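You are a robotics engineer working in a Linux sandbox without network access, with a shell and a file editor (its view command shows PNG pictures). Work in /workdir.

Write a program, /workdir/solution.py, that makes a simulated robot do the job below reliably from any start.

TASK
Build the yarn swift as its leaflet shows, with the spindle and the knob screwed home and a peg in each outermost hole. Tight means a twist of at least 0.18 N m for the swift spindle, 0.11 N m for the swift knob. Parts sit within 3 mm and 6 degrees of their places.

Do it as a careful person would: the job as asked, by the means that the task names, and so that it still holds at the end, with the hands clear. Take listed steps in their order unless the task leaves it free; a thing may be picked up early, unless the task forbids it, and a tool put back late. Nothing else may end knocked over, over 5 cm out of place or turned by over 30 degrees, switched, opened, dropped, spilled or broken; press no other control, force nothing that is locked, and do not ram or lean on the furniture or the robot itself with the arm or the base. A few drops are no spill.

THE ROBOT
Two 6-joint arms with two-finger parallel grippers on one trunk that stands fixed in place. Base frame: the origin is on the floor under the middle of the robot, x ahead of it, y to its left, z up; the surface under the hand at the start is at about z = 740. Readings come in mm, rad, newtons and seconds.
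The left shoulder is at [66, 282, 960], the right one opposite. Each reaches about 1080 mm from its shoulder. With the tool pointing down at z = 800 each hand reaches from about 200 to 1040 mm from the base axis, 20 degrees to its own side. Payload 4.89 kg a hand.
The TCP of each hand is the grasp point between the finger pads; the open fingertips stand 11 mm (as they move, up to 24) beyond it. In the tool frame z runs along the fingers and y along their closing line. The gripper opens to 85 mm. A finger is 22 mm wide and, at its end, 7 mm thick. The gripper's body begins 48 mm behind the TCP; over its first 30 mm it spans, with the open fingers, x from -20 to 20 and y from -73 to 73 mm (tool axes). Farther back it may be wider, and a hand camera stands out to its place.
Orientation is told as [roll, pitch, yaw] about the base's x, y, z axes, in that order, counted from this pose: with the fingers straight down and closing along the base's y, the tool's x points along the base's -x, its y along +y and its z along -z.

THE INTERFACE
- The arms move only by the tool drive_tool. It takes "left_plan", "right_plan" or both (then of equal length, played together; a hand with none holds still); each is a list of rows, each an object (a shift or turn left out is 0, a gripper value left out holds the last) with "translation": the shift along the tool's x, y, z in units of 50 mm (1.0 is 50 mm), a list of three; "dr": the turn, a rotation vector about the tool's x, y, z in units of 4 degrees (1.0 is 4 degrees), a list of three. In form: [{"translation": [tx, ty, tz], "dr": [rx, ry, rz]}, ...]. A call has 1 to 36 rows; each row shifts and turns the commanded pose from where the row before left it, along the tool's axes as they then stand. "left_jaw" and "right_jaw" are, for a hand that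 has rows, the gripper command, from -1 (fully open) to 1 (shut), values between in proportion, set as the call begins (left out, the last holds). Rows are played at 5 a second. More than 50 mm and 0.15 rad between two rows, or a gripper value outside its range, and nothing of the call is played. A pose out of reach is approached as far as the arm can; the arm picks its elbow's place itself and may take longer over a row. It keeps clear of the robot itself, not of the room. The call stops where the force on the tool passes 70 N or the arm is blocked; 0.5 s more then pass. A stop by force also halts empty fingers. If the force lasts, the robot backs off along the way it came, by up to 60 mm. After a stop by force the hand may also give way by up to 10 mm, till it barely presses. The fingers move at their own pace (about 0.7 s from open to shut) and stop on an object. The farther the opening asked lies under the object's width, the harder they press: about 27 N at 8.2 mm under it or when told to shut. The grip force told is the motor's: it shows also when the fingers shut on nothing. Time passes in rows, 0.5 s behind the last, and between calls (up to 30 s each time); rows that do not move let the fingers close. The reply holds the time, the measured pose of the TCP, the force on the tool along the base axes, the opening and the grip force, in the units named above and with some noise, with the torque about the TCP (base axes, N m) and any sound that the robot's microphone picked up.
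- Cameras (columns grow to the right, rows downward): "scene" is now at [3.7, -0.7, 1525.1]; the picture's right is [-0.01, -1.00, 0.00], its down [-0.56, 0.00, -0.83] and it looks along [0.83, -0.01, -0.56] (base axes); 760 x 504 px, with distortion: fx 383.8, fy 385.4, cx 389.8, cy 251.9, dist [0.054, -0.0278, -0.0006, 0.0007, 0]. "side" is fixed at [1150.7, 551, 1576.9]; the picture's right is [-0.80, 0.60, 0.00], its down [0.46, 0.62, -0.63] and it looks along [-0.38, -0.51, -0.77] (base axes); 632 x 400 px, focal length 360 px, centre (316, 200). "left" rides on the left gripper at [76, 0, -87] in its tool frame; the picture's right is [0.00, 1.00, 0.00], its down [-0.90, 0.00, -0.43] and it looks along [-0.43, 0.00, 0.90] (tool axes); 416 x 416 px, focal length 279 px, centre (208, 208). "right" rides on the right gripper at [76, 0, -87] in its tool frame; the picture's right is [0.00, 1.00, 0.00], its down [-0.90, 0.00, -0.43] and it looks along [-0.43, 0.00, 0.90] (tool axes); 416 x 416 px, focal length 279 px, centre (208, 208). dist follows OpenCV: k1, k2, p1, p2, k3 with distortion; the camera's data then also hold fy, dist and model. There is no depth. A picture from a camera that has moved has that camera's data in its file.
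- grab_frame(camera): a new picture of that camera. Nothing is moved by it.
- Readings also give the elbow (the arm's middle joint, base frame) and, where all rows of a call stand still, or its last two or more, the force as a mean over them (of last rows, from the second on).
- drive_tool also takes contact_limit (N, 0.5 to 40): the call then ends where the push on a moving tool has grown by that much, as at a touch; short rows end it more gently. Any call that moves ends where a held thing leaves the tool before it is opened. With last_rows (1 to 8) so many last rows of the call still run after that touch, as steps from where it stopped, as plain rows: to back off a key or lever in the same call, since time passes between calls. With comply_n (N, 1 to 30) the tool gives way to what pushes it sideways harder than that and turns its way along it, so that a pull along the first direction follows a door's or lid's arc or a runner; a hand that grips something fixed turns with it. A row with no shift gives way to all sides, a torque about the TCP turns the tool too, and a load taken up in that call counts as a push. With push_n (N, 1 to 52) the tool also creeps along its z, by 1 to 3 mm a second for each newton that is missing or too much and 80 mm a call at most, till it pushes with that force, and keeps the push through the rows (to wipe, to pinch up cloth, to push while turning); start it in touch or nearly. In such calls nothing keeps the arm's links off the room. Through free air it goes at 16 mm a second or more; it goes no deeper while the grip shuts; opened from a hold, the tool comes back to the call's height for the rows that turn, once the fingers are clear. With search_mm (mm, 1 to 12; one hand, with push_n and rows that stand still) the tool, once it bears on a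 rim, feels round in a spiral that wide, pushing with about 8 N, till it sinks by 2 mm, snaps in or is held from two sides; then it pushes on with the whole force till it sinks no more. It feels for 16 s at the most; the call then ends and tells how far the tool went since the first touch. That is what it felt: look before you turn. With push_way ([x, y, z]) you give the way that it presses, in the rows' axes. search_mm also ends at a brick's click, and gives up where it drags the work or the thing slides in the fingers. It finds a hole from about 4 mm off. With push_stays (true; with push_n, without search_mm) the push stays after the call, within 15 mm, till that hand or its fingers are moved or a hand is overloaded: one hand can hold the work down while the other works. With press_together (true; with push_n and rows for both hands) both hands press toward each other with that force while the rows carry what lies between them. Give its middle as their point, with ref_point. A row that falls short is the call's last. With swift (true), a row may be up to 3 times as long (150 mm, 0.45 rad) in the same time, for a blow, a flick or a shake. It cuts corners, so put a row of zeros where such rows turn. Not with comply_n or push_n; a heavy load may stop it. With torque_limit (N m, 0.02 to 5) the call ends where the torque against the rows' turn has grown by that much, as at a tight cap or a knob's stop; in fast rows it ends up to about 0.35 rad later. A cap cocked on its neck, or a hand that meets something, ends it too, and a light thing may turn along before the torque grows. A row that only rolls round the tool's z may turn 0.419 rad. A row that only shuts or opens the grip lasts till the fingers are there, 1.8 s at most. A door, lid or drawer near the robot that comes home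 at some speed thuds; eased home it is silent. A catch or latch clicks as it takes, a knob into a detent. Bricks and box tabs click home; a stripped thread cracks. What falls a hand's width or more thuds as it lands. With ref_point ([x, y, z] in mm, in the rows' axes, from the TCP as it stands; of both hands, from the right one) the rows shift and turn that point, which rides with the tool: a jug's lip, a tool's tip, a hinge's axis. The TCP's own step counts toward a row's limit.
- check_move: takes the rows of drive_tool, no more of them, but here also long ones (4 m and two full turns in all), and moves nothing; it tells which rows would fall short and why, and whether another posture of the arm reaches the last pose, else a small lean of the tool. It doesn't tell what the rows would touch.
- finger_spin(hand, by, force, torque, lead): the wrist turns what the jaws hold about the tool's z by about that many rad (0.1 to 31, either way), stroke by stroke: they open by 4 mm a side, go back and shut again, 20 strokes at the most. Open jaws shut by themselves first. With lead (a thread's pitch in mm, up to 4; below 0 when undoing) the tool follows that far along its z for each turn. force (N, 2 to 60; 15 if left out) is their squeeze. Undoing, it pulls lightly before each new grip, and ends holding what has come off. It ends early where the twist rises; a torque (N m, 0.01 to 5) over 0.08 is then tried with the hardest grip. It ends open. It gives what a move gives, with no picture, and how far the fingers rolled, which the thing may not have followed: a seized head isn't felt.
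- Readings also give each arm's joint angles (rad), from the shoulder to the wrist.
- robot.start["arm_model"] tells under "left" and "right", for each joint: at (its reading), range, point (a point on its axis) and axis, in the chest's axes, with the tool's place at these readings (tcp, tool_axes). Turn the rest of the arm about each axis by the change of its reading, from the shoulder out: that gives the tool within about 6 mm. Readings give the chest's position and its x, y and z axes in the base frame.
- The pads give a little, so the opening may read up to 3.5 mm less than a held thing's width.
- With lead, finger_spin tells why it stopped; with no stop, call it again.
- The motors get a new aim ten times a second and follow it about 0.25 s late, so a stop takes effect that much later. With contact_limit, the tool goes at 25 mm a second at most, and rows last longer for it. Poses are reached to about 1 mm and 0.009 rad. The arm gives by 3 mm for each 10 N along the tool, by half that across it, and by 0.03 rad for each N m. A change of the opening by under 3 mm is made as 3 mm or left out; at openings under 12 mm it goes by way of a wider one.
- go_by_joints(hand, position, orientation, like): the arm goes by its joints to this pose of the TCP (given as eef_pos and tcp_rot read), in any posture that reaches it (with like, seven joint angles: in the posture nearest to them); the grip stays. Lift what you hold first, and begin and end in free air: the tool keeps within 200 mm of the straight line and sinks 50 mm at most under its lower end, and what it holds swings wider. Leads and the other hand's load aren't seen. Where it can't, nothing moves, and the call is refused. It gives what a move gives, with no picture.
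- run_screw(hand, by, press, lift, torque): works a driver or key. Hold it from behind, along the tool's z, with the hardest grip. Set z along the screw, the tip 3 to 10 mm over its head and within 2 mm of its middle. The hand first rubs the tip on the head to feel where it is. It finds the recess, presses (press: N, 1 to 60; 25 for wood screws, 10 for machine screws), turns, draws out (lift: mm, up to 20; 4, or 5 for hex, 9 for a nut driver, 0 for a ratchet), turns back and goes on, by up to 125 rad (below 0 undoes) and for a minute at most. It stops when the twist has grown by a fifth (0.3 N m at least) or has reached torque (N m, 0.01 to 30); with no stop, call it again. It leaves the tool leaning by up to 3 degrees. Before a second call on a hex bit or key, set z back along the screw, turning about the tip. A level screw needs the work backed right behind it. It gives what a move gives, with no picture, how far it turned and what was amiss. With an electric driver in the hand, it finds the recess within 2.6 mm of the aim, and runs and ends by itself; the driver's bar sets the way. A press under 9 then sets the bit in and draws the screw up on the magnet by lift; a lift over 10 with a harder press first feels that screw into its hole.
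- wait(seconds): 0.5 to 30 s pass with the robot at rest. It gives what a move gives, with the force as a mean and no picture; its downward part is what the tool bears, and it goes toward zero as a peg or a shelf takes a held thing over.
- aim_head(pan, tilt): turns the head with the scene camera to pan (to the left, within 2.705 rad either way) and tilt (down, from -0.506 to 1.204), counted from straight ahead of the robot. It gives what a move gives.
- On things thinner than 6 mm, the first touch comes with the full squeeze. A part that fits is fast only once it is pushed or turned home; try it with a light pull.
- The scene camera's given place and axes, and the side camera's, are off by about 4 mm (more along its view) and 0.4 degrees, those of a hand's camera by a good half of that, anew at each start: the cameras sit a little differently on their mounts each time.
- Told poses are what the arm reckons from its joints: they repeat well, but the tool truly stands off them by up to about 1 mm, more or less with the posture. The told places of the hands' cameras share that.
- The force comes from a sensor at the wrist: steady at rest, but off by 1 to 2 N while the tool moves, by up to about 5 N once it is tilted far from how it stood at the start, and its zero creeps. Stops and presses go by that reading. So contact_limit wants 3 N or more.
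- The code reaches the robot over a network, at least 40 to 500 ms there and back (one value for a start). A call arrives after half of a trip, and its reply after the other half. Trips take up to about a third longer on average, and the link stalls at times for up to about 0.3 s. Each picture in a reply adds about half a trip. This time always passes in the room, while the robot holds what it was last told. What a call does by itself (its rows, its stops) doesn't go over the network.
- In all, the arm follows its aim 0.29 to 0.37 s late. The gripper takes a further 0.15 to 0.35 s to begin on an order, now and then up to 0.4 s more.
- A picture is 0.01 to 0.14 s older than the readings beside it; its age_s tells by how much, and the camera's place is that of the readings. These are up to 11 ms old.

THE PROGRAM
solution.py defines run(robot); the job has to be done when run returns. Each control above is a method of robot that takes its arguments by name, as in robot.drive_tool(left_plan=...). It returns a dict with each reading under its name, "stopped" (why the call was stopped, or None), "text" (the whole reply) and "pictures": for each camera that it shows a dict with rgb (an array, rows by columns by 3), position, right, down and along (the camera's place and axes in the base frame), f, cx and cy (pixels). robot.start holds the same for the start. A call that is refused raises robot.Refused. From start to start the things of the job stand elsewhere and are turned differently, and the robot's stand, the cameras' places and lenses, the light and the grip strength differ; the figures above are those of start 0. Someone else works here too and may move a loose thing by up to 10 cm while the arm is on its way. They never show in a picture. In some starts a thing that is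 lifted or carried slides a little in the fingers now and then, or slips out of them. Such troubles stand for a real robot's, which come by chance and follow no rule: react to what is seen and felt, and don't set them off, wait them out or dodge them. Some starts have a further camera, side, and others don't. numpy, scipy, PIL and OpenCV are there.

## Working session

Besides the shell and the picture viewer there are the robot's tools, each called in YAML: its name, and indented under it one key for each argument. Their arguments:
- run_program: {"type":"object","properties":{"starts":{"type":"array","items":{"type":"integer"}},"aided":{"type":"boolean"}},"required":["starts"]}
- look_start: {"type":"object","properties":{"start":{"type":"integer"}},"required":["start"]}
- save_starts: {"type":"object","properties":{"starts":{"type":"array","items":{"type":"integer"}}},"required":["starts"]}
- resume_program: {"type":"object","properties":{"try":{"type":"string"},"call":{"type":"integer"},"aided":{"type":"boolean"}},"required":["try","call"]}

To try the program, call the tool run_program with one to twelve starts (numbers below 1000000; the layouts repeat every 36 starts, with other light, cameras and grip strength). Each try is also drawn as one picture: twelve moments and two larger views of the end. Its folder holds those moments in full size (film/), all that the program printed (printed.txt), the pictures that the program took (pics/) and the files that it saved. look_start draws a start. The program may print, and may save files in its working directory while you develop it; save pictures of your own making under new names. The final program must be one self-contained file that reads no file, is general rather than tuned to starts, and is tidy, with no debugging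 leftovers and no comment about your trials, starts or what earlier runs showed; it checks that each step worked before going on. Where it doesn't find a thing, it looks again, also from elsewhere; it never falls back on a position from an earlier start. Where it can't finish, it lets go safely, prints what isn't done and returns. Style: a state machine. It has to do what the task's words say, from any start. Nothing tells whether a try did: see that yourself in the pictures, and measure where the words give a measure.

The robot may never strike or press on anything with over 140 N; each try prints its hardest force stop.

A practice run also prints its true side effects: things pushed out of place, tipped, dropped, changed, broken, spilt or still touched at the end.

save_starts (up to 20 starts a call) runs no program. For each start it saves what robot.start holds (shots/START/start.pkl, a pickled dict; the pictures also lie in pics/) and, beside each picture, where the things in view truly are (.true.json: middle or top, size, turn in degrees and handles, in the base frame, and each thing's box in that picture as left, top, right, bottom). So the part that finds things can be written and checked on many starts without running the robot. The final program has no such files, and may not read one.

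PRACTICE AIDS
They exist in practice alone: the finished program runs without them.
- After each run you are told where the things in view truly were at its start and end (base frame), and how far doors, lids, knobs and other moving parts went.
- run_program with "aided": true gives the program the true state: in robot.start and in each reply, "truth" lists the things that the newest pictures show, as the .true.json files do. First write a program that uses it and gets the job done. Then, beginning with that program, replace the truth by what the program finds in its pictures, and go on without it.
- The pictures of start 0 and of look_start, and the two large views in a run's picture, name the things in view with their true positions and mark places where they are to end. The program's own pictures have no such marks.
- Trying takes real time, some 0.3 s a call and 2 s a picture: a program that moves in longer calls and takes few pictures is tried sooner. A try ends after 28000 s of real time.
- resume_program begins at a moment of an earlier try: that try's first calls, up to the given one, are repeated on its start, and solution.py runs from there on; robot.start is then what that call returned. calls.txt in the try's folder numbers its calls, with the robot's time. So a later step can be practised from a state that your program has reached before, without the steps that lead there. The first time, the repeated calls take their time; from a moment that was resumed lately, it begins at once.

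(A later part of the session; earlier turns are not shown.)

```bash
cd /workdir; cat src/d_pictures.py src/e_finding.py
```

```text
# --------------------------------------------------------------------------
# Pictures, and fitting the parts' models to them
# --------------------------------------------------------------------------

# Each colour is a streak from one (ln R/G, ln B/G) to another, counted from the board's
# green, with a width and a range of brightness as a multiple of the board's.
COLOURS = {
    "green": ((-0.08, 0.02), (0.02, -0.08), 0.07, (0.0, 9.0)),
    "white": ((0.13, 0.07), (0.24, -0.03), 0.07, (0.7, 9.0)),
    "steel": ((0.16, 0.06), (0.24, 0.00), 0.07, (0.0, 9.0)),
    "pale": ((0.29, -0.16), (0.43, -0.50), 0.075, (0.0, 9.0)),
    "brown": ((0.44, -0.15), (0.60, -0.52), 0.075, (0.0, 1.15)),
    "red": ((0.64, -0.20), (0.84, -0.55), 0.12, (0.0, 9.0)),
    "yellow": ((0.34, -0.80), (0.50, -1.90), 0.16, (0.0, 9.0)),
}
# How far a fit may expect a part to be off: three shifts, then three turns.
FREE = (15, 15, 15, 0.4, 0.4, 0.4)
RESTING = (15, 15, 0.005, 1e-5, 1e-5, 0.4)
FIXED = (0.01, 0.01, 0.01, 1e-4, 1e-4, 1e-4)


def sample(image, pixels):
    """The image's values at (rows, columns, 2) sub-pixel places."""
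    return cv2.remap(image, pixels.astype(np.float32), None, cv2.INTER_LINEAR, borderMode=cv2.BORDER_REPLICATE)


class Camera:
    """What is known about a camera beyond its told data."""

    def __init__(self):
        self.correction = np.eye(4)  # its true pose in the frame of its told pose
        self.green, self.brightness = np.array([-0.15, -0.1]), 110.0  # how it sees the board


class View:
    """One picture. Parts held by the hand that took it are remembered as they then were."""

    def __init__(self, picture, camera, board, hand=None):
        self.camera, self.hand = camera, hand
        self.told = pose(picture["position"], np.stack([picture[k] for k in ("right", "down", "along")], 1))
        self.focal = np.array([picture["f"], picture.get("fy", picture["f"])])
        self.centre = np.array([picture["cx"], picture["cy"]]) - 0.5
        self.rgb = np.asarray(picture["rgb"], np.float32)
        if picture.get("dist") is not None:
            matrix = np.array([[self.focal[0], 0, self.centre[0]], [0, self.focal[1], self.centre[1]], [0, 0, 1]])
            self.rgb = cv2.undistort(self.rgb, matrix, np.array(picture["dist"], float))
        self.clear = np.zeros(self.rgb.shape[:2], np.uint8)
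        self.clear[3:-3, 3:-3] = 1
        self.held = Part("held", hand.held.shape, hand.held.pose) if hand and hand.held else None
        if hand:
            self.mask_gripper(hand.tool, hand.gap)
        smooth = cv2.GaussianBlur(self.rgb, (0, 0), 0.7) + 4
        self.chroma = np.log(smooth[..., ::2] / smooth[..., 1:2])
        self.brightness = smooth.mean(-1)
        self.balance(board)
        overexposed = (smooth[..., 0] > 252) & (self.chroma[..., 1] < -0.12)  # wood whose red is cut off
        self.chroma[overexposed, 0] = np.maximum(self.chroma[overexposed, 0], 0.3)
        self.maps = {}

    @property
    def pose(self):
        return self.told @ self.camera.correction

    def project(self, points):
        at = self.pose
        local = (points - at[:3, 3]) @ at[:3, :3]
        return local[..., :2] / np.maximum(local[..., 2:], 1) * self.focal + self.centre, local[..., 2]

    def shows(self, points):
        pixels, depth = self.project(points)
        limit = np.array(self.clear.shape[::-1]) - 1
        columns, rows = np.moveaxis(np.clip(np.round(pixels), 0, limit).astype(int), -1, 0)
        return (self.clear[rows, columns] > 0) & (depth > 10)

    def mask_gripper(self, tool, gap):
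        spheres = gripper_spheres(gap)
        pixels, depth = self.project(carry(tool, spheres[:, :3]))
        covered = np.zeros_like(self.clear)
        for side in (1, -1):
            finger = (spheres[:, 3] == 0) & (side * spheres[:, 1] >= 0)
            cv2.fillConvexPoly(covered, cv2.convexHull(np.round(pixels[finger]).astype(np.int32)), 1)
        for pixel, distance, radius in zip(pixels, depth, spheres[:, 3]):
            if radius and distance > 2 * radius:
                cv2.circle(covered, tuple(int(c) for c in pixel), int(radius * self.focal[0] / distance), 1, -1)
        self.clear[cv2.dilate(covered, np.ones((9, 9), np.uint8)) > 0] = 0

    def balance(self, board):
        """Takes the colour cast and the exposure from the bare part of the board."""
        points = carry(board.pose, grid(range(-170, 171, 10), range(-370, 371, 10), [BOARD_SIZE[2] / 2]))
        pixels = self.project(points[self.shows(points)])[0][None]
        if pixels.size > 200:
            chroma, brightness = sample(self.chroma, pixels)[0], sample(self.brightness, pixels)[0]
            bare = (chroma[:, 0] < min(np.percentile(chroma[:, 0], 20) + 0.05, 0)) & (brightness > 35)
            if bare.sum() > 50:
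                self.camera.green, self.camera.brightness = np.median(chroma[bare], 0), np.median(brightness[bare])
        self.chroma -= self.camera.green
        self.brightness /= self.camera.brightness

    def likeness(self, colour):
        """How much each pixel looks like this colour, from 0 to 1."""
        if colour not in self.maps:
            start, end, width, (darkest, brightest) = COLOURS[colour]
            offset, streak = self.chroma - np.float32(start), np.subtract(end, start, dtype=np.float32)
            share = np.clip(offset @ streak / (streak @ streak), 0, 1)
            distance = np.sum((offset - share[..., None] * streak) ** 2, -1) / width ** 2
            lit = np.clip(1 + 4 * np.minimum(self.brightness - darkest, brightest - self.brightness), 0, 1)
            self.maps[colour] = (lit / (1 + distance ** 2)).astype(np.float32)
        return self.maps[colour]

    def unhidden(self, points, parts):
        """Which points are in the picture with none of these parts in front of them."""
        seen = self.shows(points)
        if parts and seen.any():
            steps = np.cumsum(np.linspace(2, 8, 24))
            rays = points[seen, None] + steps[:, None] * unit(self.pose[:3, 3] - points[seen])[:, None]
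            seen[seen] = clearance(rays, np.minimum(0.2 * steps - 0.6, 1.5), parts, 1.0) > 0
        return seen


@dataclass
class Edge:
    """Points along one kind of edge of a part, with their outward normals in a picture.

    slack is the width in pixels of a thin side face, either rim of which may be what shows.
    telling marks the few points that tell a right fit from a nearly right one, such as a bar's ends.
    """
    colour: str
    kind: str
    points: np.ndarray
    normals: np.ndarray
    slack: np.ndarray
    telling: np.ndarray

    def keep(self, chosen):
        self.points, self.normals = self.points[chosen], self.normals[chosen]
        self.slack, self.telling = self.slack[chosen], self.telling[chosen]


def corners_in_front(view, part, body):
    """The body's corners in the part's frame; what reaches behind the camera is cut off."""
    depth = view.project(carry(part.pose, body.corners))[1] - 30
    front, back = np.flatnonzero(depth > 0), np.flatnonzero(depth <= 0)
    cuts = [body.corners[i] + (body.corners[j] - body.corners[i]) * depth[i] / (depth[i] - depth[j])
            for i in front for j in back]
    return np.vstack([body.corners[front], *cuts])


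def outline(view, part):
    """The edges of the part as this view sees them."""
    shape, edges, hulls = part.shape, [], []
    eye = carry(inverse(part.pose), view.pose[None, :3, 3])[0]
    for body, colour in shape.bodies:
        corners = corners_in_front(view, part, body)
        if not len(corners):
            continue
        pixels, depth = view.project(carry(part.pose, corners))
        order = cv2.convexHull(pixels.astype(np.float32), returnPoints=False)[:, 0]
        order = np.append(order, order[0])
        sides = np.diff(pixels[order], axis=0)
        normals = unit(sides[:, ::-1] * [1, -1])
        hulls.append((normals, np.sum(normals * pixels[order[:-1]], -1)))
        lengths = np.append(0, np.cumsum(norm(sides)))
        places = np.arange(1.5, lengths[-1], np.clip(lengths[-1] / 150, 4, 7))
        side = np.searchsorted(lengths, places) - 1
        share = (places - lengths[side]) / np.diff(lengths)[side]
        a, b = order[side], order[side + 1]
        share = share * depth[a] / (share * depth[a] + (1 - share) * depth[b])
        local = corners[a] + share[:, None] * (corners[b] - corners[a])
        points, slack = carry(part.pose, local), np.zeros(len(local))
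        if shape.is_bar or shape is WASHER:
            local[:, 2] = np.clip(eye[2], body.corners[:, 2].min(), body.corners[:, 2].max())
            slack = np.sum((view.project(points)[0] - view.project(carry(part.pose, local))[0]) * normals[side], -1)
        at_end = np.abs(local[:, 0]) > (shape.size[0] / 2 - 0.01 if shape.is_bar else np.inf)
        edges.append(Edge(colour, "outer", points, normals[side], np.where(slack < 7, slack, 0), at_end))
    for index, edge in enumerate(edges):
        for normals, offsets in hulls[:index] + hulls[index + 1:]:
            edge.keep(((view.project(edge.points)[0] + edge.normals) @ normals.T - offsets).max(-1) > 0.3)
    for kind, points, along in shape.marks(eye):
        points, along = carry(part.pose, points), along @ part.pose[:3, :3].T
        normals = unit((view.project(points + along)[0] - view.project(points)[0])[:, ::-1] * [1, -1])
        edges.append(Edge(shape.colour, kind, points, normals, np.zeros(len(points)), np.ones(len(points), bool)))
        edges[-1].keep(view.unhidden(points, [part]))
    return edges


def find_edge(view, edge, reach):
    """Where in the picture each of the edge's points shows, and how plainly (0 to 1)."""
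    pixels, normals = view.project(edge.points)[0], edge.normals
    offsets = np.arange(-reach - 3, reach + 4)
    places = pixels[:, None] + offsets[:, None] * normals[:, None]
    along = normals[:, None, ::-1] * [1, -1]
    rgb = sum(sample(view.rgb, places + shift * along) for shift in (-1, 0, 1)) / 3
    like = sum(sample(view.likeness(edge.colour), places + shift * along) for shift in (-1, 1)) / 2
    inside, outside = (like[:, :-6] + like[:, 1:-5]) / 2, (like[:, 5:-1] + like[:, 6:]) / 2
    contrast = norm(rgb[:, 2:-4] - rgb[:, 4:-2]) / (norm(rgb[:, 2:-4] + rgb[:, 4:-2]) + 60)
    contrast = np.minimum(contrast / 0.08, 1)
    if edge.kind == "blank":
        return pixels, np.clip(0.7 - contrast[:, reach - 2:reach + 3].max(1), 0, 1)
    plain = inside * contrast
    if edge.kind == "outer":
        plain = np.maximum(inside - outside, 0.45 * plain) * (0.5 + 0.5 * contrast)
    rows = np.arange(len(pixels))
    best = np.argmax(plain * np.exp(-0.5 * (offsets[3:-3] / (reach + 0.5)) ** 2), 1)
    window = rgb[rows[:, None], best[:, None] + np.arange(7)]
    slope = np.sum(np.diff(window, axis=1) * unit(window[:, 5] - window[:, 1])[:, None], -1)
    slope = np.maximum(slope - 0.4 * slope[:, 1:5].max(1, keepdims=True), 0) + 1e-6
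    offset = offsets[3 + best] + slope @ np.arange(-2.5, 3) / slope.sum(1)
    return pixels + offset[:, None] * normals, plain[rows, best]


class Match:
    """The edge points of some parts that one view sees, and where it shows them."""

    def __init__(self, view, parts, others, reach):
        self.view, edges = view, []
        if view.held and view.hand.held not in parts:
            others = others + [view.held]
        for part in parts:
            own = outline(view, part)
            if own:
                seen = view.unhidden(np.vstack([edge.points for edge in own]),
                                     [other for other in parts + others if other is not part])
                for edge, chosen in zip(own, np.split(seen, np.cumsum([len(edge.points) for edge in own]))):
                    edge.keep(chosen)
                edges += [edge for edge in own if len(edge.points)]
        self.size = sum(len(edge.points) for edge in edges)
        if edges:
            self.points, self.normals, self.slack, self.telling = (
                np.concatenate([getattr(edge, name) for edge in edges])
                for name in ("points", "normals", "slack", "telling"))
            self.kinds = np.concatenate([[edge.kind] * len(edge.points) for edge in edges])
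            self.found, self.plain = map(np.concatenate, zip(*(find_edge(view, edge, reach) for edge in edges)))

    def errors(self):
        errors = np.sum((self.found - self.view.project(self.points)[0]) * self.normals, -1)
        errors = np.where(errors < -self.slack / 2, errors + self.slack, errors)
        return errors * (self.kinds != "blank")

    def equations(self, middle, scale):
        """Normal equations for a shift and turn of the parts about middle, and of the camera.

        Blur and glare may widen or narrow a whole outline a little, which is allowed for.
        """
        at, errors = self.view.pose, self.errors()
        pixels, depth = self.view.project(self.points)
        local = np.column_stack([self.normals * self.view.focal,
                                 np.sum(self.normals * (self.view.centre - pixels), -1)]) / depth[:, None]
        slopes = local @ at[:3, :3].T
        jacobian = np.column_stack([slopes, np.cross(self.points - middle, slopes), -local,
                                    np.cross(local, (self.points - at[:3, 3]) @ at[:3, :3]), self.kinds == "outer"])
        weights = np.maximum(self.plain - 0.15, 0) / (1 + (errors / scale) ** 2) ** 2
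        weights *= 4 * min(1, 40 / self.size) * (self.kinds != "blank") / (1 + np.minimum(self.slack, 2))
        normal, right = jacobian.T @ (weights[:, None] * jacobian), jacobian.T @ (weights * errors)
        widening = normal[:12, 12] / (normal[12, 12] + 0.4 ** -2)
        return normal[:12, :12] - np.outer(widening, normal[12, :12]), right[:12] - widening * right[12]


def fit(parts, views, others=(), leeway=FREE, reaches=(10, 5, 3, 2), calibrate=None, frame=np.eye(3), least=8):
    """Moves the parts, as one body, onto their edges in the views; returns how well they fit (0 to 1).

    The leeway counts along the axes of frame, and edges are sought within each of the reaches
    (pixels) in turn. With calibrate, that camera's mounting is fitted along with the parts.
    A fit that rests on fewer than least edge points counts for nothing.
    """
    parts, others = list(parts), [other for other in others if other not in parts and other.pose is not None]
    mounting = [2, 2, 5] + [0.005] * 3 if calibrate else [1e-6] * 6
    basis = np.kron(np.eye(4), frame)
    stiffness = basis @ np.diag(np.array([*leeway, *mounting], float) ** -2) @ basis.T
    total = np.zeros(12)
    for reach in reaches:
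        matches = [match for match in (Match(view, parts, others, reach) for view in views) if match.size]
        if sum(match.size for match in matches) < least:
            return 0.0
        for scale in (0.9 * reach, 0.6 * reach, 0.4 * reach):
            middle = parts[0].position
            normal, right = map(sum, zip(*(match.equations(middle, scale) for match in matches)))
            step = np.linalg.solve(normal + stiffness, right - stiffness @ total)
            total += step
            change = moved(turned(np.eye(4), turn(step[3:6]), middle), step[:3])
            for part in parts:
                part.pose = change @ part.pose
            for match in matches:
                match.points = carry(change, match.points)
            if calibrate:
                calibrate.correction = calibrate.correction @ pose(step[6:9], turn(step[9:]))
    support = np.concatenate([np.minimum(match.plain / 0.5, 1) / (1 + (match.errors() / 1.5) ** 4)
                              for match in matches])
    telling = np.concatenate([match.telling for match in matches])
    detail = (support[telling].sum() + 3) / (telling.sum() + 3)
    return float(support[~telling].sum() / ((~telling).sum() + 3) * (0.65 + 0.35 * detail))
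# --------------------------------------------------------------------------
# Finding things whose place is not known
# --------------------------------------------------------------------------

GOOD_FIT = 0.5


def ground(board, point):
    """The height of the board or the table at this point."""
    local = carry(inverse(board.pose), np.asarray(point, float)[None])[0]
    return BOARD_TOP if np.all(np.abs(local[:2]) < BOARD_SIZE[:2] / 2) else TABLE_TOP


def laid(shape, position, rotation, floor):
    """The pose of a shape that is turned like this and touches the floor."""
    lowest = min((body.corners @ rotation[2]).min() for body, _ in shape.bodies)
    return pose((position[0], position[1], floor - lowest), rotation)


def rested(part, board):
    """The nearest pose in which the part lies or stands squarely on the board, the table or the holder."""
    rotation, floor = part.pose[:3, :3], ground(board, part.position)
    if part.shape.is_bar:
        upper = max((sign * rotation[:, i] for i in (1, 2) for sign in (1, -1)), key=lambda face: face[2])
    elif abs(part.axis[2]) > 0.7:
        upper, floor = part.axis * np.sign(part.axis[2]), floor + HOLDER_FLOOR * (part.shape is PEG)
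    else:
        upper = UP - part.axis * part.axis[2]
    return laid(part.shape, part.position, swing(upper, UP) @ rotation, floor)


def silhouette(view, parts, colours):
    """The pixels that the parts' bodies of these colours cover, with a margin."""
    covered = np.zeros_like(view.clear)
    for part in parts:
        for body, colour in part.shape.bodies:
            pixels, depth = view.project(carry(part.pose, body.corners))
            if colour in colours and depth.min() > 10:
                cv2.fillConvexPoly(covered, cv2.convexHull(np.round(pixels).astype(np.int32)), 1)
    return cv2.dilate(covered, np.ones((5, 5), np.uint8)) > 0


def colour_map(views, colour, cells, heights, known):
    """How much the cells (rows, columns, 2) show this colour, but for the known parts that have it.

    A view does not count against a cell that a known part hides from it.
    """
    total, count = np.zeros((2, *cells.shape[:2]), np.float32)
    alike = ("brown", "red") if colour in ("brown", "red") else (colour,)
    for view in views:
        parts = [part for part in known + [view.held] if part and part.shape is not BOARD]
        like = view.likeness(colour) * ~silhouette(view, parts, alike)
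        weight = np.where(silhouette(view, parts, COLOURS), np.maximum(like, 0.15), np.float32(1))
        if colour == "pale":
            like = like - 2 * np.clip(0.7 - view.brightness / cv2.blur(view.brightness, (17, 17)), 0, 1)
        for height in heights:
            points = np.dstack([cells, np.full(cells.shape[:2], height)])
            seen, pixels = view.shows(points), view.project(points)[0]
            total += seen * sample(like * weight, pixels)
            count += seen * sample(weight, pixels)
    return total / (count + 0.3)


def stencil(length, width, yaw, cell, holes=()):
    """Weights that answer to a patch of this size with a border of another colour."""
    half = int(np.hypot(length, width) / 2 / cell) + 6
    x, y = np.mgrid[-half:half + 1, -half:half + 1] * cell
    along, across = x * np.cos(yaw) + y * np.sin(yaw), y * np.cos(yaw) - x * np.sin(yaw)
    if length == width:
        excess = np.hypot(along, across) - width / 2
    else:
        excess = np.maximum(np.abs(along) - length / 2, np.abs(across) - width / 2)
    inside, border = excess < 0, (excess > 2 * cell) & (excess < 5.5 * cell)
    weights = inside / inside.sum() - (1.3 if length == width else 0.8) * border / border.sum()
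    for place in holes:
        hole = np.hypot(along - place, across) < 3.5
        weights += 0.6 / len(holes) * (inside / inside.sum() - hole / hole.sum())
    return weights.astype(np.float32)


def peaks(image, cells, length, width, yaws, count, holes=()):
    """The places and turns at which such a patch shows best: [(x, y, yaw)]."""
    cell = cells[1, 0, 0] - cells[0, 0, 0]
    answers = np.array([cv2.filter2D(image, -1, stencil(length, width, yaw, cell, holes),
                                     borderType=cv2.BORDER_CONSTANT) for yaw in yaws])
    best, found = answers.max(0), []
    while len(found) < count and best.max() > 0.12:
        index = np.unravel_index(best.argmax(), best.shape)
        yaw = yaws[answers[(slice(None), *index)].argmax()]
        found.append((*cells[index], yaw))
        offset = (cells - cells[index]) @ turn(UP * yaw)[:2, :2]
        best[(np.abs(offset[..., 0]) < 0.3 * length + 8) & (np.abs(offset[..., 1]) < 0.5 * width + 6)] = 0
    return found


def cells_within(low, high, cell):
    return np.stack(np.mgrid[low[0]:high[0]:cell, low[1]:high[1]:cell], -1)


def work_area(board):
    return cells_within(board.position - [280, 560, 0], board.position + [236, 560, 0], 2.0)


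def best_views(views, point, count=4):
    """The nearest few of the views that show this point."""
    showing = [view for view in views if view.shows(point)]
    return sorted(showing, key=lambda view: norm(view.pose[:3, 3] - point))[:count]


def attitudes(shape, yaw):
    """The ways in which a shape may come to rest, as rotations."""
    def around(tilt, count):
        return [turn(UP * (yaw + 2 * np.pi * i / count)) @ turn(LEFT * tilt * DEG) for i in range(count)]

    if shape.is_bar:
        return [turn(UP * yaw) @ turn(AHEAD * roll * DEG) for roll in (0, 180, 25, -25, 155, -155, 90, -90)]
    if shape is WASHER:
        return around(0, 1) + around(25, 3) + around(90, 3)
    if shape is KNOB:
        return around(0, 1) + around(180, 1) + around(90, 8)
    if shape is SPINDLE:
        return around(0, 1) + around(90, 10) + around(45, 6)
    return around(0, 1) + around(90, 2)


def sunk(part, others):
    """How deep the part would lie in the table or in these others; below 0 if it would touch nothing."""
    points = part.shape.surface
    if part.shape in (PEG, SPINDLE) and part.axis[2] > 0.95:
        pin = norm(points[:, :2]) < 4.5
        return max(-clearance(carry(part.pose, points[~pin]), 0.0, others, 12.0),
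                   min(-clearance(carry(part.pose, points[pin]), 0.0, others, 12.0), 0))
    return -clearance(carry(part.pose, points), 0.0, others, 12.0)


def settle(part, views, others, board, score):
    """Lets the part rest squarely if it nearly does or if the pictures allow it; returns its fit."""
    flat = Part(part.name, part.shape, rested(part, board))
    tilt, drop = norm(turn_vector(flat.pose[:3, :3] @ part.pose[:3, :3].T)), abs(flat.position[2] - part.position[2])
    if tilt < 35 * DEG and drop < 7:
        flat_score = fit([flat], views, others, RESTING, (5, 3, 2))
        if flat_score > score - (0.2 if tilt < 6 * DEG and drop < 3.5 else 0.06) and sunk(flat, others + [board]) < 2.5:
            part.pose = flat.pose
            return max(score, flat_score + 0.02)
    return score


def overhang(part, others):
    """How far the part's middle lies outside the points that would bear it."""
    points = carry(part.pose, part.shape.surface)
    room = clearance(points[:, None], 0.0, others, 12.0)
    bearing_points = points[room < max(room.min(), 0) + 3, :2].astype(np.float32)
    return max(-cv2.pointPolygonTest(cv2.convexHull(bearing_points), tuple(part.middle[:2]), True), 0)


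def oddness(part, others):
    """How much a fit counts less because the part would hardly rest like this."""
    tilt = angle_between(part.axis, UP) / DEG
    restful = (0, 90) if part.shape in (PEG, SPINDLE) else (0, 90, 180)
    leaning = min(min(abs(tilt - rest) for rest in restful) / 25, 1)
    depth = sunk(part, others)
    toppling = min(overhang(part, others) / 8, 1) if leaning > 0.6 else 0
    on_edge = (part.shape is WASHER) * (1 - abs(part.axis[2])) ** 2
    return 0.06 * leaning + 0.1 * toppling + 0.2 * on_edge + 0.03 * max(depth - 3, 0) + 0.01 * max(-depth - 4, 0)


def recognise(part, views, others, board, spot, yaw, lift=0.0):
    """Tries each way of lying at a spot and gives the part the best; returns how well it fits."""
    others = [other for other in others if other is not part and other.pose is not None]
    solid, guesses = others + [board], [part.pose] * (part.pose is not None)
    for rotation in attitudes(part.shape, yaw):
        middle = np.array([*spot[:2], 0]) - rotation @ part.shape.middle
        guesses.append(laid(part.shape, middle, rotation, ground(board, middle) + lift))

    def rough(guess):
        trial = Part(part.name, part.shape, guess)
        return fit([trial], views, others, FREE, (10, 8, 4)) - oddness(trial, solid), trial.pose

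    def fine(guess):
        trial = Part(part.name, part.shape, guess)
        score = settle(trial, views, others, board, fit([trial], views, others, FREE, (6, 4, 3, 2)))
        return score - oddness(trial, solid), trial.pose

    finds = [fine(at) for _, at in sorted(map(rough, guesses), key=first, reverse=True)[:4]]
    if part.shape.radius > 30:
        best = max(finds, key=first)[1]
        finds += [fine(moved(best, shift * best[:3, 0 if part.shape.is_bar else 2])) for shift in (-18, -8, 8, 18)]
    score, part.pose = max(finds, key=first)
    if part.shape is WASHER and part.axis[2] < 0:
        part.pose = part.pose @ FLIP
    return score


def search(part, views, others, board, lift=0.0):
    """Looks for the part all over the board and round it; returns how well the best find fits."""
    shape = part.shape
    others = [other for other in others if other is not part and other.pose is not None]
    cells = work_area(board)
    yaws = np.arange(0, np.pi, 3 * DEG)
    if shape.is_bar:
        holes = sorted({middle[0] for middle, _, _ in shape.rims}) if shape is ARM else ()
        patches = [([shape.size[2]], *shape.size[:2], yaws, holes)]
    elif shape is PEG:
        patches = [([35, 55, 75, 95], 13, 13, [0.0], ()), ([4], 95, 13, yaws[::3], ())]
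    else:
        patches = [([min(shape.radius, 30) / 2], shape.band[2], shape.band[2], [0.0], ())]
    finds = [(0.0, None)]
    for heights, length, width, turns, holes in patches:
        heights = np.add(heights, BOARD_TOP + lift)
        image = colour_map(views, shape.colour, cells, heights, others)
        for x, y, yaw in peaks(image, cells, length, width, turns, 6, holes):
            trial = Part(part.name, shape)
            score = recognise(trial, best_views(views, np.array([x, y, heights.mean()])), others, board,
                              (x, y), yaw, lift + HOLDER_FLOOR * (len(heights) > 1))
            finds.append((score - 0.08 * sum(norm(trial.position - miss) < 30 for miss in part.misses), trial.pose))
            if max(score for score, _ in finds) > 0.75:
                break
    score, at = max(finds, key=first)
    part.pose = at if score > GOOD_FIT else None
    return score


def find_board(board, view):
    cells = cells_within((400, -900), (1300, 900), 5.0)
    image = colour_map([view], "green", cells, [BOARD_TOP], [])
    for x, y, yaw in peaks(image, cells, *BOARD_SIZE[:2], np.arange(-20, 21, 2) * DEG, 1):
        board.pose = laid(BOARD, (x, y), turn(UP * yaw), TABLE_TOP)
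        return fit([board], [view], (), RESTING, (10, 6, 3))
    return 0.0


def find_holder(holder, pegs, views, others):
    """The holder has the board's colour, so it is looked for under the row of pegs."""
    places = np.array([peg.position for peg in pegs])
    middle = places.mean(0)
    along = np.linalg.svd(places - middle)[2][0]
    trials = []
    for way in (along, -along):
        end = middle + way * ((places - middle) @ way).min()
        trial = Part(holder.name, HOLDER, laid(HOLDER, end + 50 * way, turn(UP * bearing(way)), BOARD_TOP))
        score = fit([trial], best_views(views, middle), others, (1, 1, *RESTING[2:5], 0.01), (3, 2))
        trials.append((score, trial.pose))
    holder.pose = max(trials, key=first)[1]


def tell_feet_apart(swift_foot, cross_foot, views, others):
    """The feet differ only by the insert in the notch of the swift foot."""
    def insert_shows(at):
        views_of_it = best_views(views, at[:3, 3])
        plain, insert = (fit([Part("foot", shape, at)], views_of_it, others, FIXED, (2,))
                         for shape in (CROSS_FOOT, SWIFT_FOOT))
        return (at[2, 2] > 0.5) * (1 + insert - plain)

    if insert_shows(cross_foot.pose) > insert_shows(swift_foot.pose):
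        swift_foot.pose, cross_foot.pose = cross_foot.pose, swift_foot.pose
```

```bash
cd /workdir; cat src/f_planning.py
```

```text
# --------------------------------------------------------------------------
# The scene, and planning grips and paths in it
# --------------------------------------------------------------------------

APPROACH = 45.0  # the straight stretch before a grip and after letting go
CARRY_HEIGHT = 38.0
CROSSWISE = pose(rotation=turn(UP * np.pi / 2)) @ FLIP


class Scene:
    """Where everything is believed to be. A pose of None means that it has to be looked for."""

    def __init__(self):
        self.board = Part("board", BOARD, pose((800, 100, BOARD_TOP - BOARD_SIZE[2] / 2)))
        self.holder, self.leaflet = Part("peg holder", HOLDER), Part("leaflet", LEAFLET)
        self.foot, self.cross_foot = Part("swift foot", SWIFT_FOOT), Part("cross foot", CROSS_FOOT)
        self.spindle, self.knob = Part("spindle", SPINDLE), Part("knob", KNOB)
        self.arms = [Part("arm", ARM) for _ in range(2)]
        self.washers = [Part("washer", WASHER) for _ in range(2)]
        self.pegs = [Part("peg", PEG) for _ in range(4)]
        self.parts = [self.foot, self.cross_foot, *self.arms, *self.pegs, self.spindle, *self.washers, self.knob]
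        self.built = []  # the parts that are in their places
        self.site = None  # the swift foot's place

    def things(self, *without):
        everything = [*self.parts, self.holder, self.board, self.leaflet]
        return [thing for thing in everything if thing.pose is not None and thing not in without]

    def loose(self):
        return [part for part in self.parts if part not in self.built]

    def in_holder(self, part):
        return part.shape is PEG and part.axis[2] > 0.95 and self.holder.distance(part.position - 42 * UP) < 0

    def room_at_site(self, site, shape, points):
        """How much nearer than it should a loose part (its points) is to where the swift will stand."""
        local = np.abs((points - site[..., None, :3, 3]) @ site[..., :3, :3])[..., :2]
        along, across = local.max(-1), local.min(-1)
        reach, margin = (172, 16) if shape in (WASHER, KNOB, PEG) else (120, 28)
        return np.hypot(np.maximum(along - reach, 0), np.maximum(across - 20, 0)).min(-1) - margin

    def room_for_swift(self, part):
        site = self.foot.pose if self.built else self.site
        return self.room_at_site(site, part.shape, carry(part.pose, part.shape.surface))

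    def in_the_way(self, but):
        """The loose parts that lie where the swift is to stand, and a knob that lies so that it could roll off."""
        parts = [part for part in self.loose() if part is not but and not self.in_holder(part)
                 and (self.room_for_swift(part) < 0 or part is self.knob and abs(part.axis[2]) < 0.5)]
        return sorted(parts, key=lambda part: part is not self.knob)

    def choose_site(self):
        """A place on the board that both hands reach well and that calls for the least clearing."""
        sites = np.array([self.board.pose @ pose((x, y, 13.5), turn(UP * yaw * DEG))
                          for x, y, yaw in grid(range(-80, 41, 10), range(-130, 131, 10), range(0, 90, 15))])
        ends = carry(inverse(self.board.pose) @ sites, grid((-120, 120), (-20, 20), [0]))
        ends = np.concatenate([ends, carry(inverse(self.board.pose) @ sites @ CROSSWISE,
                                           grid((-120, 120), (-20, 20), [0]))], 1)
        sites = sites[np.all(np.abs(ends[..., :2]) < BOARD_SIZE[:2] / 2 - 8, (1, 2))]
        spots = carry(sites, np.vstack([[0, 0, 90], ring(PEG_RADIUS, 100, 4)]))
        tools = moved(np.broadcast_to(pose(rotation=TOOL_DOWN), (*spots.shape[:2], 4, 4)), spots)
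        left, right = ((np.maximum(Posture(side, tools).stretch - 700, 0) / 110) ** 2 for side in (1, -1))
        cost = 2 * np.minimum(left, right)[:, 0] + 0.3 * (left + right)[:, 0] + np.minimum(left, right).mean(1)
        for part in self.loose():
            if part.shape is PEG:
                cost += np.maximum(225 - norm(sites[:, :2, 3] - part.position[:2]), 0) / 15
            elif part is not self.foot:
                room = self.room_at_site(sites, part.shape, carry(part.pose, part.shape.surface))
                cost += np.where(room < 4, 3.0 if part.shape.is_bar else 2.0, 0.5 * np.exp(-np.abs(room) / 15))
        cost += 20 * (self.room_at_site(sites, HOLDER, carry(self.holder.pose, HOLDER.surface)) < 10)
        sites = [sites[cost.argmin()] @ pose(rotation=turn(UP * quarter * np.pi / 2)) for quarter in range(4)]
        self.site = max(sites, key=lambda site: site[:3, 0] @ self.foot.pose[:3, 0])

    def ways_out(self, part):
        """The level shifts that bring the part into the open, best first. A long part goes along or across itself."""
        count = 4 if part.shape.radius > 30 else 16
        shifts = np.vstack([[0, 0, 0], *(ring(length, 0, count) for length in (30, 60, 95, 130))])
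        shifts = shifts @ turn(UP * bearing(part.pose[:3, 0 if part.shape.is_bar else 2])).T
        points = carry(part.pose, part.shape.surface[::2]) + 4 * UP
        ways = points + np.linspace(0, 1, 12)[:, None, None] * shifts[:, None, None]
        room = clearance(ways, 0.0, self.things(part), 3.0)
        spots = part.position + shifts
        around = np.min([other.distance(ways[:, -1] + UP * rise) - rise / 2
                         for other in self.things(part, self.board) for rise in (0, 50)], 0)
        reach = np.min([norm(spots[:, :2] - [60, 420 * side]) for side in (1, -1)], 0)
        edge = (BOARD_SIZE[:2] / 2 - np.abs(carry(inverse(self.board.pose), spots)[:, :2])).min(-1)
        costs = (2 * np.exp(-around / 25).mean(-1) + np.maximum(reach - 820, 0) / 60 + 0.5 * np.exp(-edge / 25)
                 + norm(shifts) / 1500)
        costs[(room.min(-1) < room[0, 0] - 0.5) | (edge < min(edge[0] - 3, 20))] = np.inf
        return [shifts[i] for i in np.argsort(costs) if i and np.isfinite(costs[i])]

    def free_places(self, part, rotation):
        """A few poses, well apart, for putting the part aside turned like this: [(pose, cost)]."""
        spots = carry(self.board.pose, grid(range(-140, 141, 20), range(-340, 341, 20), [0])) * [1, 1, 0]
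        poses = moved(np.broadcast_to(laid(part.shape, (0, 0), rotation, BOARD_TOP), (len(spots), 4, 4)), spots)
        points = carry(poses, part.shape.surface[::3])
        local = carry(inverse(self.board.pose), points.reshape(-1, 3)).reshape(points.shape)
        edge = (BOARD_SIZE[:2] / 2 - np.abs(local[..., :2])).min((1, 2)) + 60 * part.shape.is_bar
        room = np.min([other.distance(points).min(-1) for other in self.things(part, self.board)], 0)
        if part is not self.foot:
            site = self.foot.pose if self.built else self.site
            room = np.minimum(room, self.room_at_site(site, part.shape, points) + 5)
        reach = sum(np.maximum(norm(spots[:, :2] - [60, 420 * side]) - 850, 0) for side in (1, -1))
        way = norm((spots - part.position)[:, :2])
        costs = 2 * np.exp(-room / 30) + 2 * np.exp(-edge / 25) + reach / 100 + way / 600
        costs[(room < 12) | (edge < 15)] = np.inf
        places = []
        while len(places) < 4 and np.isfinite(costs.min()):
            places.append((poses[costs.argmin()], costs.min()))
            costs[norm(spots - spots[costs.argmin()]) < 110] = np.inf
        return places


@dataclass
class Grip:
    """A part's pose in the tool frame, and its width between the pads."""
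    at: np.ndarray
    width: float
    cost: float
    lean: float


@dataclass
class Move:
    """A hand takes a part by a grip, opened by so much, and brings it to a goal."""
    hand: Hand
    part: Part
    grip: Grip
    opening: float
    goal: np.ndarray
    cost: float


def grip_at(tip, along, closing, width, cost, lean):
    """The grip whose fingers point along and end at tip, all in the part's frame."""
    return Grip(inverse(pose(tip - along * fingertip(width), axes(along, np.cross(closing, along)))), width, cost, lean)


def bar_grips(shape, rotation, leans=(0, 8, -8, 18, -18, 30, -30)):
    """The grips from above on a bar that is turned like this."""
    size, upright = shape.size, 2 if abs(rotation[2, 2]) > abs(rotation[2, 1]) else 1
    upper, closing = np.eye(3)[upright] * np.sign(rotation[2, upright]), np.eye(3)[3 - upright]
    deep = min(size[upright] - 2.5, 16)
    if upright == 1:
        holds = [(36, deep, 0), (60, deep, 1)]
    elif upper[2] > 0:
        holds = [(0, deep, 0), (20, deep - 2, 1), (45, deep - 4, 2), (70, deep - 4, 3)]
    else:
        holds = [(0, 9, 0), (35, deep - 2, 1), (60, deep - 4, 2)]
    return [grip_at(AHEAD * place + upper * (size[upright] / 2 - depth + 11 * np.sin(abs(lean))),
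                    turn(closing * lean) @ -upper, way * closing, size[3 - upright], cost + abs(lean), lean)
            for offset, depth, cost in holds for place in {offset, -offset}
            for lean in np.array(leans) * DEG for way in (1, -1)]


def round_grips(shape, rotation):
    """The grips from above, across the band, on a round part that is turned like this."""
    (low, high, width), axis = shape.band, rotation[:, 2]
    band = np.linspace(low, high, 29)[:, None] * UP
    level = bearing(rotation.T @ np.cross(axis, UP if abs(axis[2]) < 0.999 else AHEAD))
    tilt = angle_between(axis, UP) / DEG
    leans = np.unique(np.append(np.arange(-180, 180, 15), [8, -8, tilt, -tilt]).round()) * DEG
    stations = {PEG: (12, 0), SPINDLE: (-14.5, -10)}.get(shape, ((low + high) / 2,))
    grips = []
    for lean in leans:
        closings = [heading(level + i * 15 * DEG) for i in range(24)]
        closings = [closing for closing in closings if abs(rotation[2] @ closing) < 0.45
                    and rotation[2] @ turn(closing * lean) @ UP > 0.68]
        offsets = (0,) if not lean else (0, 5, -5, 8, -8) if shape is WASHER else (0, 5, -5)
        for station, depth, offset in grid(stations, (24, 14, 9, 6, 2.5, 1, 0), offsets) if closings else ():
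            along = turn(LEFT * lean) @ -UP
            tip = UP * station + along * depth + np.cross(LEFT, along) * offset
            grip = grip_at(tip, along, LEFT, width, 0, lean)
            touch = carry(grip.at, band) - UP * fingertip(width)
            overlap = (high - low) * np.mean((np.abs(touch[:, 0]) < 10) & (touch[:, 2] < 0) & (touch[:, 2] > -36))
            bulk = gripper_spheres(width)
            bulk = bulk[bulk[:, 3] > 0]
            if overlap > 4 and (shape.distance(carry(inverse(grip.at), bulk[:, :3])) - bulk[:, 3]).min() > 2:
                cost = (1.5 * (1 - min(overlap, 24) / min(high - low, 24)) + abs(offset) / 25
                        + 0.03 * max(8 - depth, 0) + 0.01 * abs(station - stations[0]))
                grips += [Grip(grip.at @ pose(rotation=turn(UP * (np.pi / 2 - bearing(closing)))), width,
                               cost + 2 * abs(rotation[2] @ closing), lean) for closing in closings]
    return grips


def end_grips(part):
    """The grips on the end faces of a lying spindle, knob or washer, for where its band is blocked."""
    if part.shape not in (SPINDLE, KNOB, WASHER) or abs(part.axis[2]) > 0.3:
        return []
    heights = np.concatenate([body.corners[:, 2] for body, colour in part.shape.bodies if colour != "steel"])
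    middle, upper = UP * (heights.min() + heights.max()) / 2, unit(part.pose[2, :3] * [1, 1, 0])
    return [grip_at(middle + (5.5 if part.shape is SPINDLE else -3) * outward, -outward, way * UP,
                    np.ptp(heights), 1 + abs(lean), lean)
            for lean in np.array([0, 15, -15, 30, -30]) * DEG for outward in [turn(UP * lean) @ upper]
            for way in (1, -1)]


def grips_on(part):
    return (bar_grips if part.shape.is_bar else round_grips)(part.shape, part.pose[:3, :3])


def goals_at(shape, places):
    """All the poses that are as good as these for a part of this shape; both are lists of (pose, cost)."""
    count = 2 if shape.is_bar else 24
    return [(at @ pose(rotation=turn(UP * 2 * np.pi * i / count)), cost) for at, cost in places for i in range(count)]


class Planner:
    def __init__(self, scene, hands):
        self.scene, self.hands = scene, hands
        self.tried = []  # (hand, tool pose) of each grip and hold so far

    def other(self, hand):
        return self.hands[hand is self.hands[0]]

    def room(self, hand, tools, gap, *without):
        return clearance(*hand.spheres(tools, gap), self.scene.things(*without), 25.0)

    def staleness(self, hand, tools):
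        """A cost on poses that the hand has tried before, so that a new try goes another way."""
        return sum(1.5 * ((norm(tools[:, :3, 3] - tool[:3, 3]) < 20) & (norm(tools[:, :3, 0] - tool[:3, 0]) < 0.4))
                   for who, tool in self.tried if who is hand)

    def cramp(self, hand, tools, gap, width, part):
        """The cost of the tight places for fingers that come to these poses and shut; inf where they can't."""
        tools = np.asarray(tools)
        ways = np.stack([backed(tools, back) for back in (0, 9, 20, 32, APPROACH)], 1)
        lifts = np.stack([moved(tools, UP * rise) for rise in (0, CARRY_HEIGHT / 2, CARRY_HEIGHT)], 1)
        sides = np.minimum(self.room(hand, ways, gap, part, self.scene.board).min(-1),
                           self.room(hand, lifts, width, part, self.scene.board).min(-1))
        below = clearance(*hand.spheres(tools, width), [self.scene.board], 25.0)
        possible = (np.minimum(sides, below) > 0.9) & Posture(hand.side, ways).reachable.all(-1)
        possible &= self.clears_other(hand, moved(tools, UP * APPROACH))
        return np.where(possible, np.exp(-sides / 4) + 0.5 * np.exp(-below / 2), np.inf)

    def picks(self, hand, part, grips, onward):
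        """The grips by which the hand can take the part, cheapest first with their onward costs.

        Yields (least cost in all, cost of the pick, grip, opening).
        """
        tools = np.array([part.pose @ inverse(grip.at) for grip in grips])
        costs = Posture(hand.side, tools).strain() + [grip.cost for grip in grips] + self.staleness(hand, tools)
        least = costs + onward
        order = [i for i in np.argsort(least) if np.isfinite(least[i])]
        for start in range(0, len(order), 40):
            batch, width = order[start:start + 40], grips[0].width
            cramps = np.array([self.cramp(hand, tools[batch], width + extra, width, part) + penalty
                               for extra, penalty in ((16, 0), (8, 0.5))])
            for i, cramp in zip(batch, cramps.T):
                if np.isfinite(cramp.min()):
                    yield least[i], costs[i] + cramp.min(), grips[i], width + (16, 8)[cramp.argmin()]

    @staticmethod
    def goal_costs(hand, part, grip, goals, rise):
        """The tool poses for a part that is held by this grip at the goals, and what each costs the arm."""
        tools = np.array([goal for goal, _ in goals]) @ inverse(grip.at)
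        costs = Posture(hand.side, tools).strain() + [cost for _, cost in goals]
        costs += 3 * np.abs(tools[:, 2, 1]) * (not part.shape.is_bar)
        costs[~Posture(hand.side, moved(tools, UP * rise)).reachable | (tools[:, 2, 2] > -0.66)] = np.inf
        return tools, costs

    def delivery(self, hand, part, grip, goals, rise, roll):
        """The cheapest of the goals (pose, cost) for a part that is held by this grip: (cost, pose)."""
        tools, costs = self.goal_costs(hand, part, grip, goals, rise)
        costs += 0.15 * np.abs(Posture(hand.side, tools).roll - roll)
        order = [i for i in np.argsort(costs)[:24] if np.isfinite(costs[i])]
        if not order:
            return np.inf, None
        above = np.stack([moved(tools[order], UP * height) for height in np.arange(10, rise + 10, 12)], 1)
        costs = costs[order] + self.cramp(hand, tools[order], grip.width + 10, grip.width, part)
        costs[self.room(hand, above, grip.width, part).min(-1) < 2] = np.inf
        return costs.min(), goals[order[costs.argmin()]][0]

    def move(self, part, goals, rise, grips, hands=None):
        """The best way to bring a part by one of the grips down onto one of the goals from this height, or None."""
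        best = Move(None, part, None, 0, None, np.inf)
        kinds = [tuple(grip.at[:3, 2:].round(2).flat) for grip in grips]  # alike but for a turn about the part's axis
        for hand in (hands or self.hands) if grips and goals else []:
            onward = {kind: self.goal_costs(hand, part, grip, goals, rise)[1].min()
                      for kind, grip in dict(zip(kinds, grips)).items()}
            picks = self.picks(hand, part, grips, [onward[kind] for kind in kinds])
            for least, cost, grip, opening in itertools.islice(picks, 50):
                if least >= best.cost:
                    break
                roll = Posture(hand.side, part.pose @ inverse(grip.at)).roll
                rest, goal = self.delivery(hand, part, grip, goals, rise, roll)
                if cost + rest < best.cost:
                    best = Move(hand, part, grip, opening, goal, cost + rest)
        return best if best.hand else None

    def handover(self, part, goals):
        """Two moves that turn a bar over: one hand holds it upright, the other takes it by the other face."""
        here, shape, options = part.pose, part.shape, []
        for giver, end, shift in itertools.product(self.hands, (1, -1), (0, 150, -150)):
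            taker, face = self.other(giver), LEFT * giver.side * np.sign(here[2, 2])
            upright = pose((self.scene.board.position[0] - 90, shift, 900 + shape.size[0] / 2), axes(face, UP * end))
            part.pose = here
            give = self.move(part, [(upright, 0)], 10, bar_grips(shape, here[:3, :3], (45, -45)), [giver])
            if give:
                tool, part.pose = upright @ inverse(give.grip.at), upright
                grips = [grip for grip in bar_grips(shape, goals[0][0][:3, :3], (45, -45))
                         for other in [upright @ inverse(grip.at)] if abs(other[2, 3] - tool[2, 3]) > 50
                         and self.apart(taker, other, grip.width + 16, giver.spheres(tool, grip.width)) > 14]
                take = self.move(part, goals, CARRY_HEIGHT, grips, [taker])
                options += [(give.cost + take.cost, (give, take))] if take else []
        part.pose = here
        return min(options, key=first, default=(0, None))[1]

    def hindrance(self, part):
        """A loose part that leans on this one, or else the nearest that may keep the fingers from it."""
        raised = np.vstack([carry(moved(part.pose, UP * rise), part.shape.surface) for rise in (5, 15, 30)])
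        rooms = {other: min(other.distance(raised).min(),
                            min(Part("", part.shape, moved(part.pose, UP * rise)).distance(
                                carry(other.pose, other.shape.surface)).min() for rise in (5, 15, 30)))
                 for other in self.scene.loose() if other is not part and not self.scene.in_holder(other)}
        return min(rooms.items(), key=lambda item: item[1], default=(None, np.inf))

    @staticmethod
    def pushes(part, way):
        """Poses of the shut fingers just behind the part; and for a washer, with a corner hooked into its hole."""
        points, gripper = carry(part.pose, part.shape.surface), gripper_spheres(0.0)
        behind = part.middle + way * ((points - part.middle) @ way).min()
        square = [turn(UP * (bearing(way) + quarter * np.pi / 2)) @ TOOL_DOWN for quarter in range(4)]
        leans = [np.eye(3)] + [turn(tilt) for lean in (20, 40) for tilt in ring(lean * DEG, 0, 8)]
        tools = np.array([touching(np.append(behind[:2], height), lean @ rotation) for rotation in square
                          for height in (points[:, 2].min() + 2.5, part.middle[2]) for lean in leans])
        for _ in range(20):
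            touches = (part.distance(carry(tools, gripper[:, :3])) - gripper[:, 3]).min(-1) < 3.5
            tools = moved(tools, -1.5 * way * touches[:, None])
        hooks = [touching(part.position + 1.5 * UP + 2 * way,
                          turn(np.cross(UP, way) * lean * DEG) @ turn(UP * np.pi / 4) @ rotation)
                 for rotation in square for lean in (35, 45) if part.shape is WASHER]
        return np.array([*tools, *hooks])

    def shove(self, part):
        """How shut fingers can push the part into the open: (hand, their first pose, their shift), or None."""
        for shift in self.scene.ways_out(part):
            tools, options = self.pushes(part, unit(shift)), []
            ways = np.stack([backed(tools, back) for back in (0, 10, 25, APPROACH)]
                            + [moved(tools, share * shift) for share in np.linspace(0.2, 1, 5)], 1)
            for hand in self.hands:
                costs = Posture(hand.side, ways).strain().max(-1) + self.staleness(hand, tools)
                fit_for_it = np.isfinite(costs) & (self.room(hand, tools, 0.0, part) > 1.5)
                for cost, way in zip(costs[fit_for_it], ways[fit_for_it]):
                    room = min(self.room(hand, way, 0.0, part).min(), self.room(hand, way[1:4], 0.0).min())
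                    if room > 1.5 and self.clears_other(hand, way[3]):
                        options.append((cost + np.exp(-room / 5), hand, way[0], shift))
            if options:
                return min(options, key=first)[1:]
        return None

    def apart(self, hand, tools, gap, spheres):
        """The room between the hand's arm at these poses and those spheres."""
        points, radii = hand.spheres(tools, gap)
        mine, theirs = (np.flatnonzero((r > 0) | (np.arange(len(r)) % 7 == 0)) for r in (radii, spheres[1]))
        points, radii = points[..., mine, :], radii[mine]
        room = np.full(points.shape[:-2], 100.0)
        low, high = points.reshape(-1, 3).min(0) - 170, points.reshape(-1, 3).max(0) + 170
        for middle, radius in zip(spheres[0][theirs], spheres[1][theirs]):
            if np.all((middle > low) & (middle < high)):
                room = np.minimum(room, (norm(points - middle) - radii).min(-1) - radius)
        return room

    def clears_other(self, hand, tools):
        """Whether the hand at these poses keeps away from where the other one is parked."""
        other = self.other(hand)
        return self.apart(hand, tools, WIDEST, other.spheres(other.rest, WIDEST)) > 22

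    def is_clear(self, hand, tool):
        """Whether the hand, with what it holds, has room at this pose."""
        points = carry(tool @ hand.grip, hand.held.shape.surface)
        return min(self.room(hand, tool, hand.gap, hand.held),
                   clearance(points, 0.0, self.scene.things(hand.held))) > 12 and self.clears_other(hand, tool)

    @staticmethod
    def routes(hand, end):
        """Yields (margin, waypoints): over ever greater heights, and at last with a detour at either end."""
        start = hand.aim

        def over(a, b, rise, pull=0):
            height = max(a[2, 3], b[2, 3]) + rise
            inward = unit(-a[:3, 3] * [1, 1, 0]), unit([60, 420 * hand.side, 0] - b[:3, 3] * [1, 1, 0])
            return [a, *(moved(at, UP * (height - at[2, 3]) + pull * way) for at, way in zip((a, b), inward)), b, end]

        for margin in (12.0, 5.0):
            yield margin, [end]
            for rise, pull in grid((0, 20, 45, 75, 110, 150, 200), (0, 70)):
                yield margin, over(start, end, rise, pull)
        outs = [start, backed(start, 60), *(moved(start, shift) for shift in ring(35, 0, 8))]
        for margin, rise, a, b in itertools.product((5.0, 2.0), (45, 110, 170), outs, (end, backed(end, 60))):
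            yield margin, over(a, b, rise)

    def path(self, hand, end, gap):
        """Waypoints of the lowest clear way to a tool pose, or None."""
        start, held = hand.aim, hand.held
        for margin, route in self.routes(hand, end):
            route = [w for w, before in zip(route, [start] + route) if np.abs(w - before).max() > 1e-6] or [end]
            tools = [start]
            for waypoint in route:
                tools += sweep(hand.side, tools[-1], waypoint, 12, 0.06)
            tools = np.array(tools)
            posture = Posture(hand.side, tools)
            if not np.all(posture.reachable | (posture.stretch <= posture.stretch[0]) & ~posture.reachable[0]):
                continue
            room = self.room(hand, tools, gap, held)
            if held:
                room = np.minimum(room, clearance(carry(tools @ hand.grip, held.shape.surface), 0.0,
                                                  self.scene.things(held), 25.0))
            room = np.minimum(room, self.apart(hand, tools, gap, self.other(hand).spheres()) - 8)
            needed = margin
            for i in (0, -1):
                away = norm(tools[:, :2, 3] - tools[i, :2, 3]) + 100 * norm(tools[:, :3, 0] - tools[i, :3, 0])
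                needed = np.minimum(needed, min(room[i], margin) - 1.5 + 0.3 * away)
            if np.all(room >= needed) and room[-1] > 0:
                return route
        return None

    def viewpoints(self, hand, points, distance, count, without=(), slant=0.0):
        """Tool poses, far apart, from which the hand's camera sees these points: (cost, poses)."""
        middle = points.mean(0)
        outward = unit((middle - [60, 420 * hand.side, 0]) * [1, 1, 0])
        ray = CAMERA_MOUNT[:3, :3] @ [0, np.sin(slant), np.cos(slant)]
        tools, costs = [], []
        for azimuth, lean, scale in grid(range(-180, 180, 30), (0, 15, 30), (1, 1.25, 1.6)):
            rotation = turn(np.cross(outward, UP) * lean * DEG) @ turn(UP * azimuth * DEG) @ TOOL_DOWN
            tools.append(pose(middle - rotation @ (CAMERA_MOUNT[:3, 3] + ray * distance * scale), rotation))
            costs.append(1.5 * (scale - 1) + abs(azimuth) / 900)
        tools = np.array(tools)
        eyes = (tools @ CAMERA_MOUNT)[:, :3, 3]
        steps = np.cumsum(np.linspace(3, 10, 20))
        rays = points[:, None] + steps[:, None] * unit(eyes[:, None] - points)[:, :, None]
        local = (points - eyes[:, None]) @ (tools @ CAMERA_MOUNT)[:, :3, :3]
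        right, down = np.moveaxis(local[..., :2] / local[..., 2:], -1, 0)
        hidden = ((clearance(rays, 0.0, self.scene.things(*without), 1.0) < 0)
                  | (np.abs(right) > 0.7) | (down < -0.7) | (down > 0.3))
        costs = costs + Posture(hand.side, tools).strain() + 4 * hidden.mean(-1)
        costs[(self.room(hand, tools, WIDEST) < 14) | ~self.clears_other(hand, tools)] = np.inf
        chosen, total = [], 0.0
        for _ in range(count):
            best = costs.argmin()
            chosen.append(tools[best])
            total += costs[best]
            costs = costs + 3 * np.maximum(1 - angle_between(eyes - middle, eyes[best] - middle) / (45 * DEG), 0)
        rolls = Posture(hand.side, chosen).roll
        order = np.argsort(rolls * np.sign(rolls.mean() - Posture(hand.side, hand.aim).roll + 1e-6))
        return total, [chosen[i] for i in order]

    def hold(self, hand, screwing):
        """Where the shut hand can press a foot down while the other hand spins at that pose: (cost, pose)."""
        foot, tools = self.scene.foot.pose, []
        for quarter, azimuth, lean, roll in grid(range(4), (0, 45, -45, 75, -75, 90, -90), (45, 52, 58), range(4)):
            outward = foot[:3, :3] @ heading(quarter * np.pi / 2)
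            away = turn(UP * azimuth * DEG) @ outward
            along = -away * np.sin(lean * DEG) - UP * np.cos(lean * DEG)
            spot = foot[:3, 3] + 103 * outward + 13 * np.sin(azimuth * DEG) * np.cross(UP, outward) + 9 * UP
            tools.append(touching(spot, axes(along, away) @ turn(UP * roll * np.pi / 2)))
        tools = np.array(tools)
        tools = tools[Posture(hand.side, tools).reachable & Posture(hand.side, backed(tools, 70)).reachable]
        if not len(tools):
            return np.inf, None
        spinning = self.other(hand).spheres([screwing @ pose(rotation=turn(UP * i * np.pi / 6)) for i in range(12)], 50)
        spinning = spinning[0].reshape(-1, 3), np.tile(spinning[1], 12)
        ways = np.stack([backed(moved(tools, 4 * UP), back) for back in (-4, 10, 25, 45, 70)], 1)
        room = np.minimum(self.room(hand, ways, 0.0, self.scene.foot, self.scene.cross_foot).min(-1),
                          self.apart(hand, tools, 0.0, spinning) - 6)
        posture = Posture(hand.side, tools)
        sideways = np.sum(tools[:, :3, 2] * posture.across, -1)
        costs = np.where(room > 3, posture.strain() + 4 * np.exp(-room / 8) + 2 * sideways ** 4, np.inf)
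        costs = costs + self.staleness(hand, tools)
        return costs.min(), tools[costs.argmin()]

    def turning(self, arms, change):
        """A hand and a pose from which it can grip one of the arms and turn them like this."""
        options = []
        for hand, arm, place, way in itertools.product(self.hands, arms, (85, -85), (1, -1)):
            tool = pose(arm.position + place * arm.pose[:3, 0] + UP * (fingertip(30) - 4),
                        axes(-UP, way * arm.pose[:3, 0]))
            cost = Posture(hand.side, [tool, change @ tool]).strain().sum() + self.cramp(hand, [tool], 46, 30, arm)[0]
            options.append((cost, hand, tool))
        cost, hand, tool = min(options, key=first)
        if not np.isfinite(cost):
            raise Setback("there is no room to turn the arms")
        return hand, tool
```

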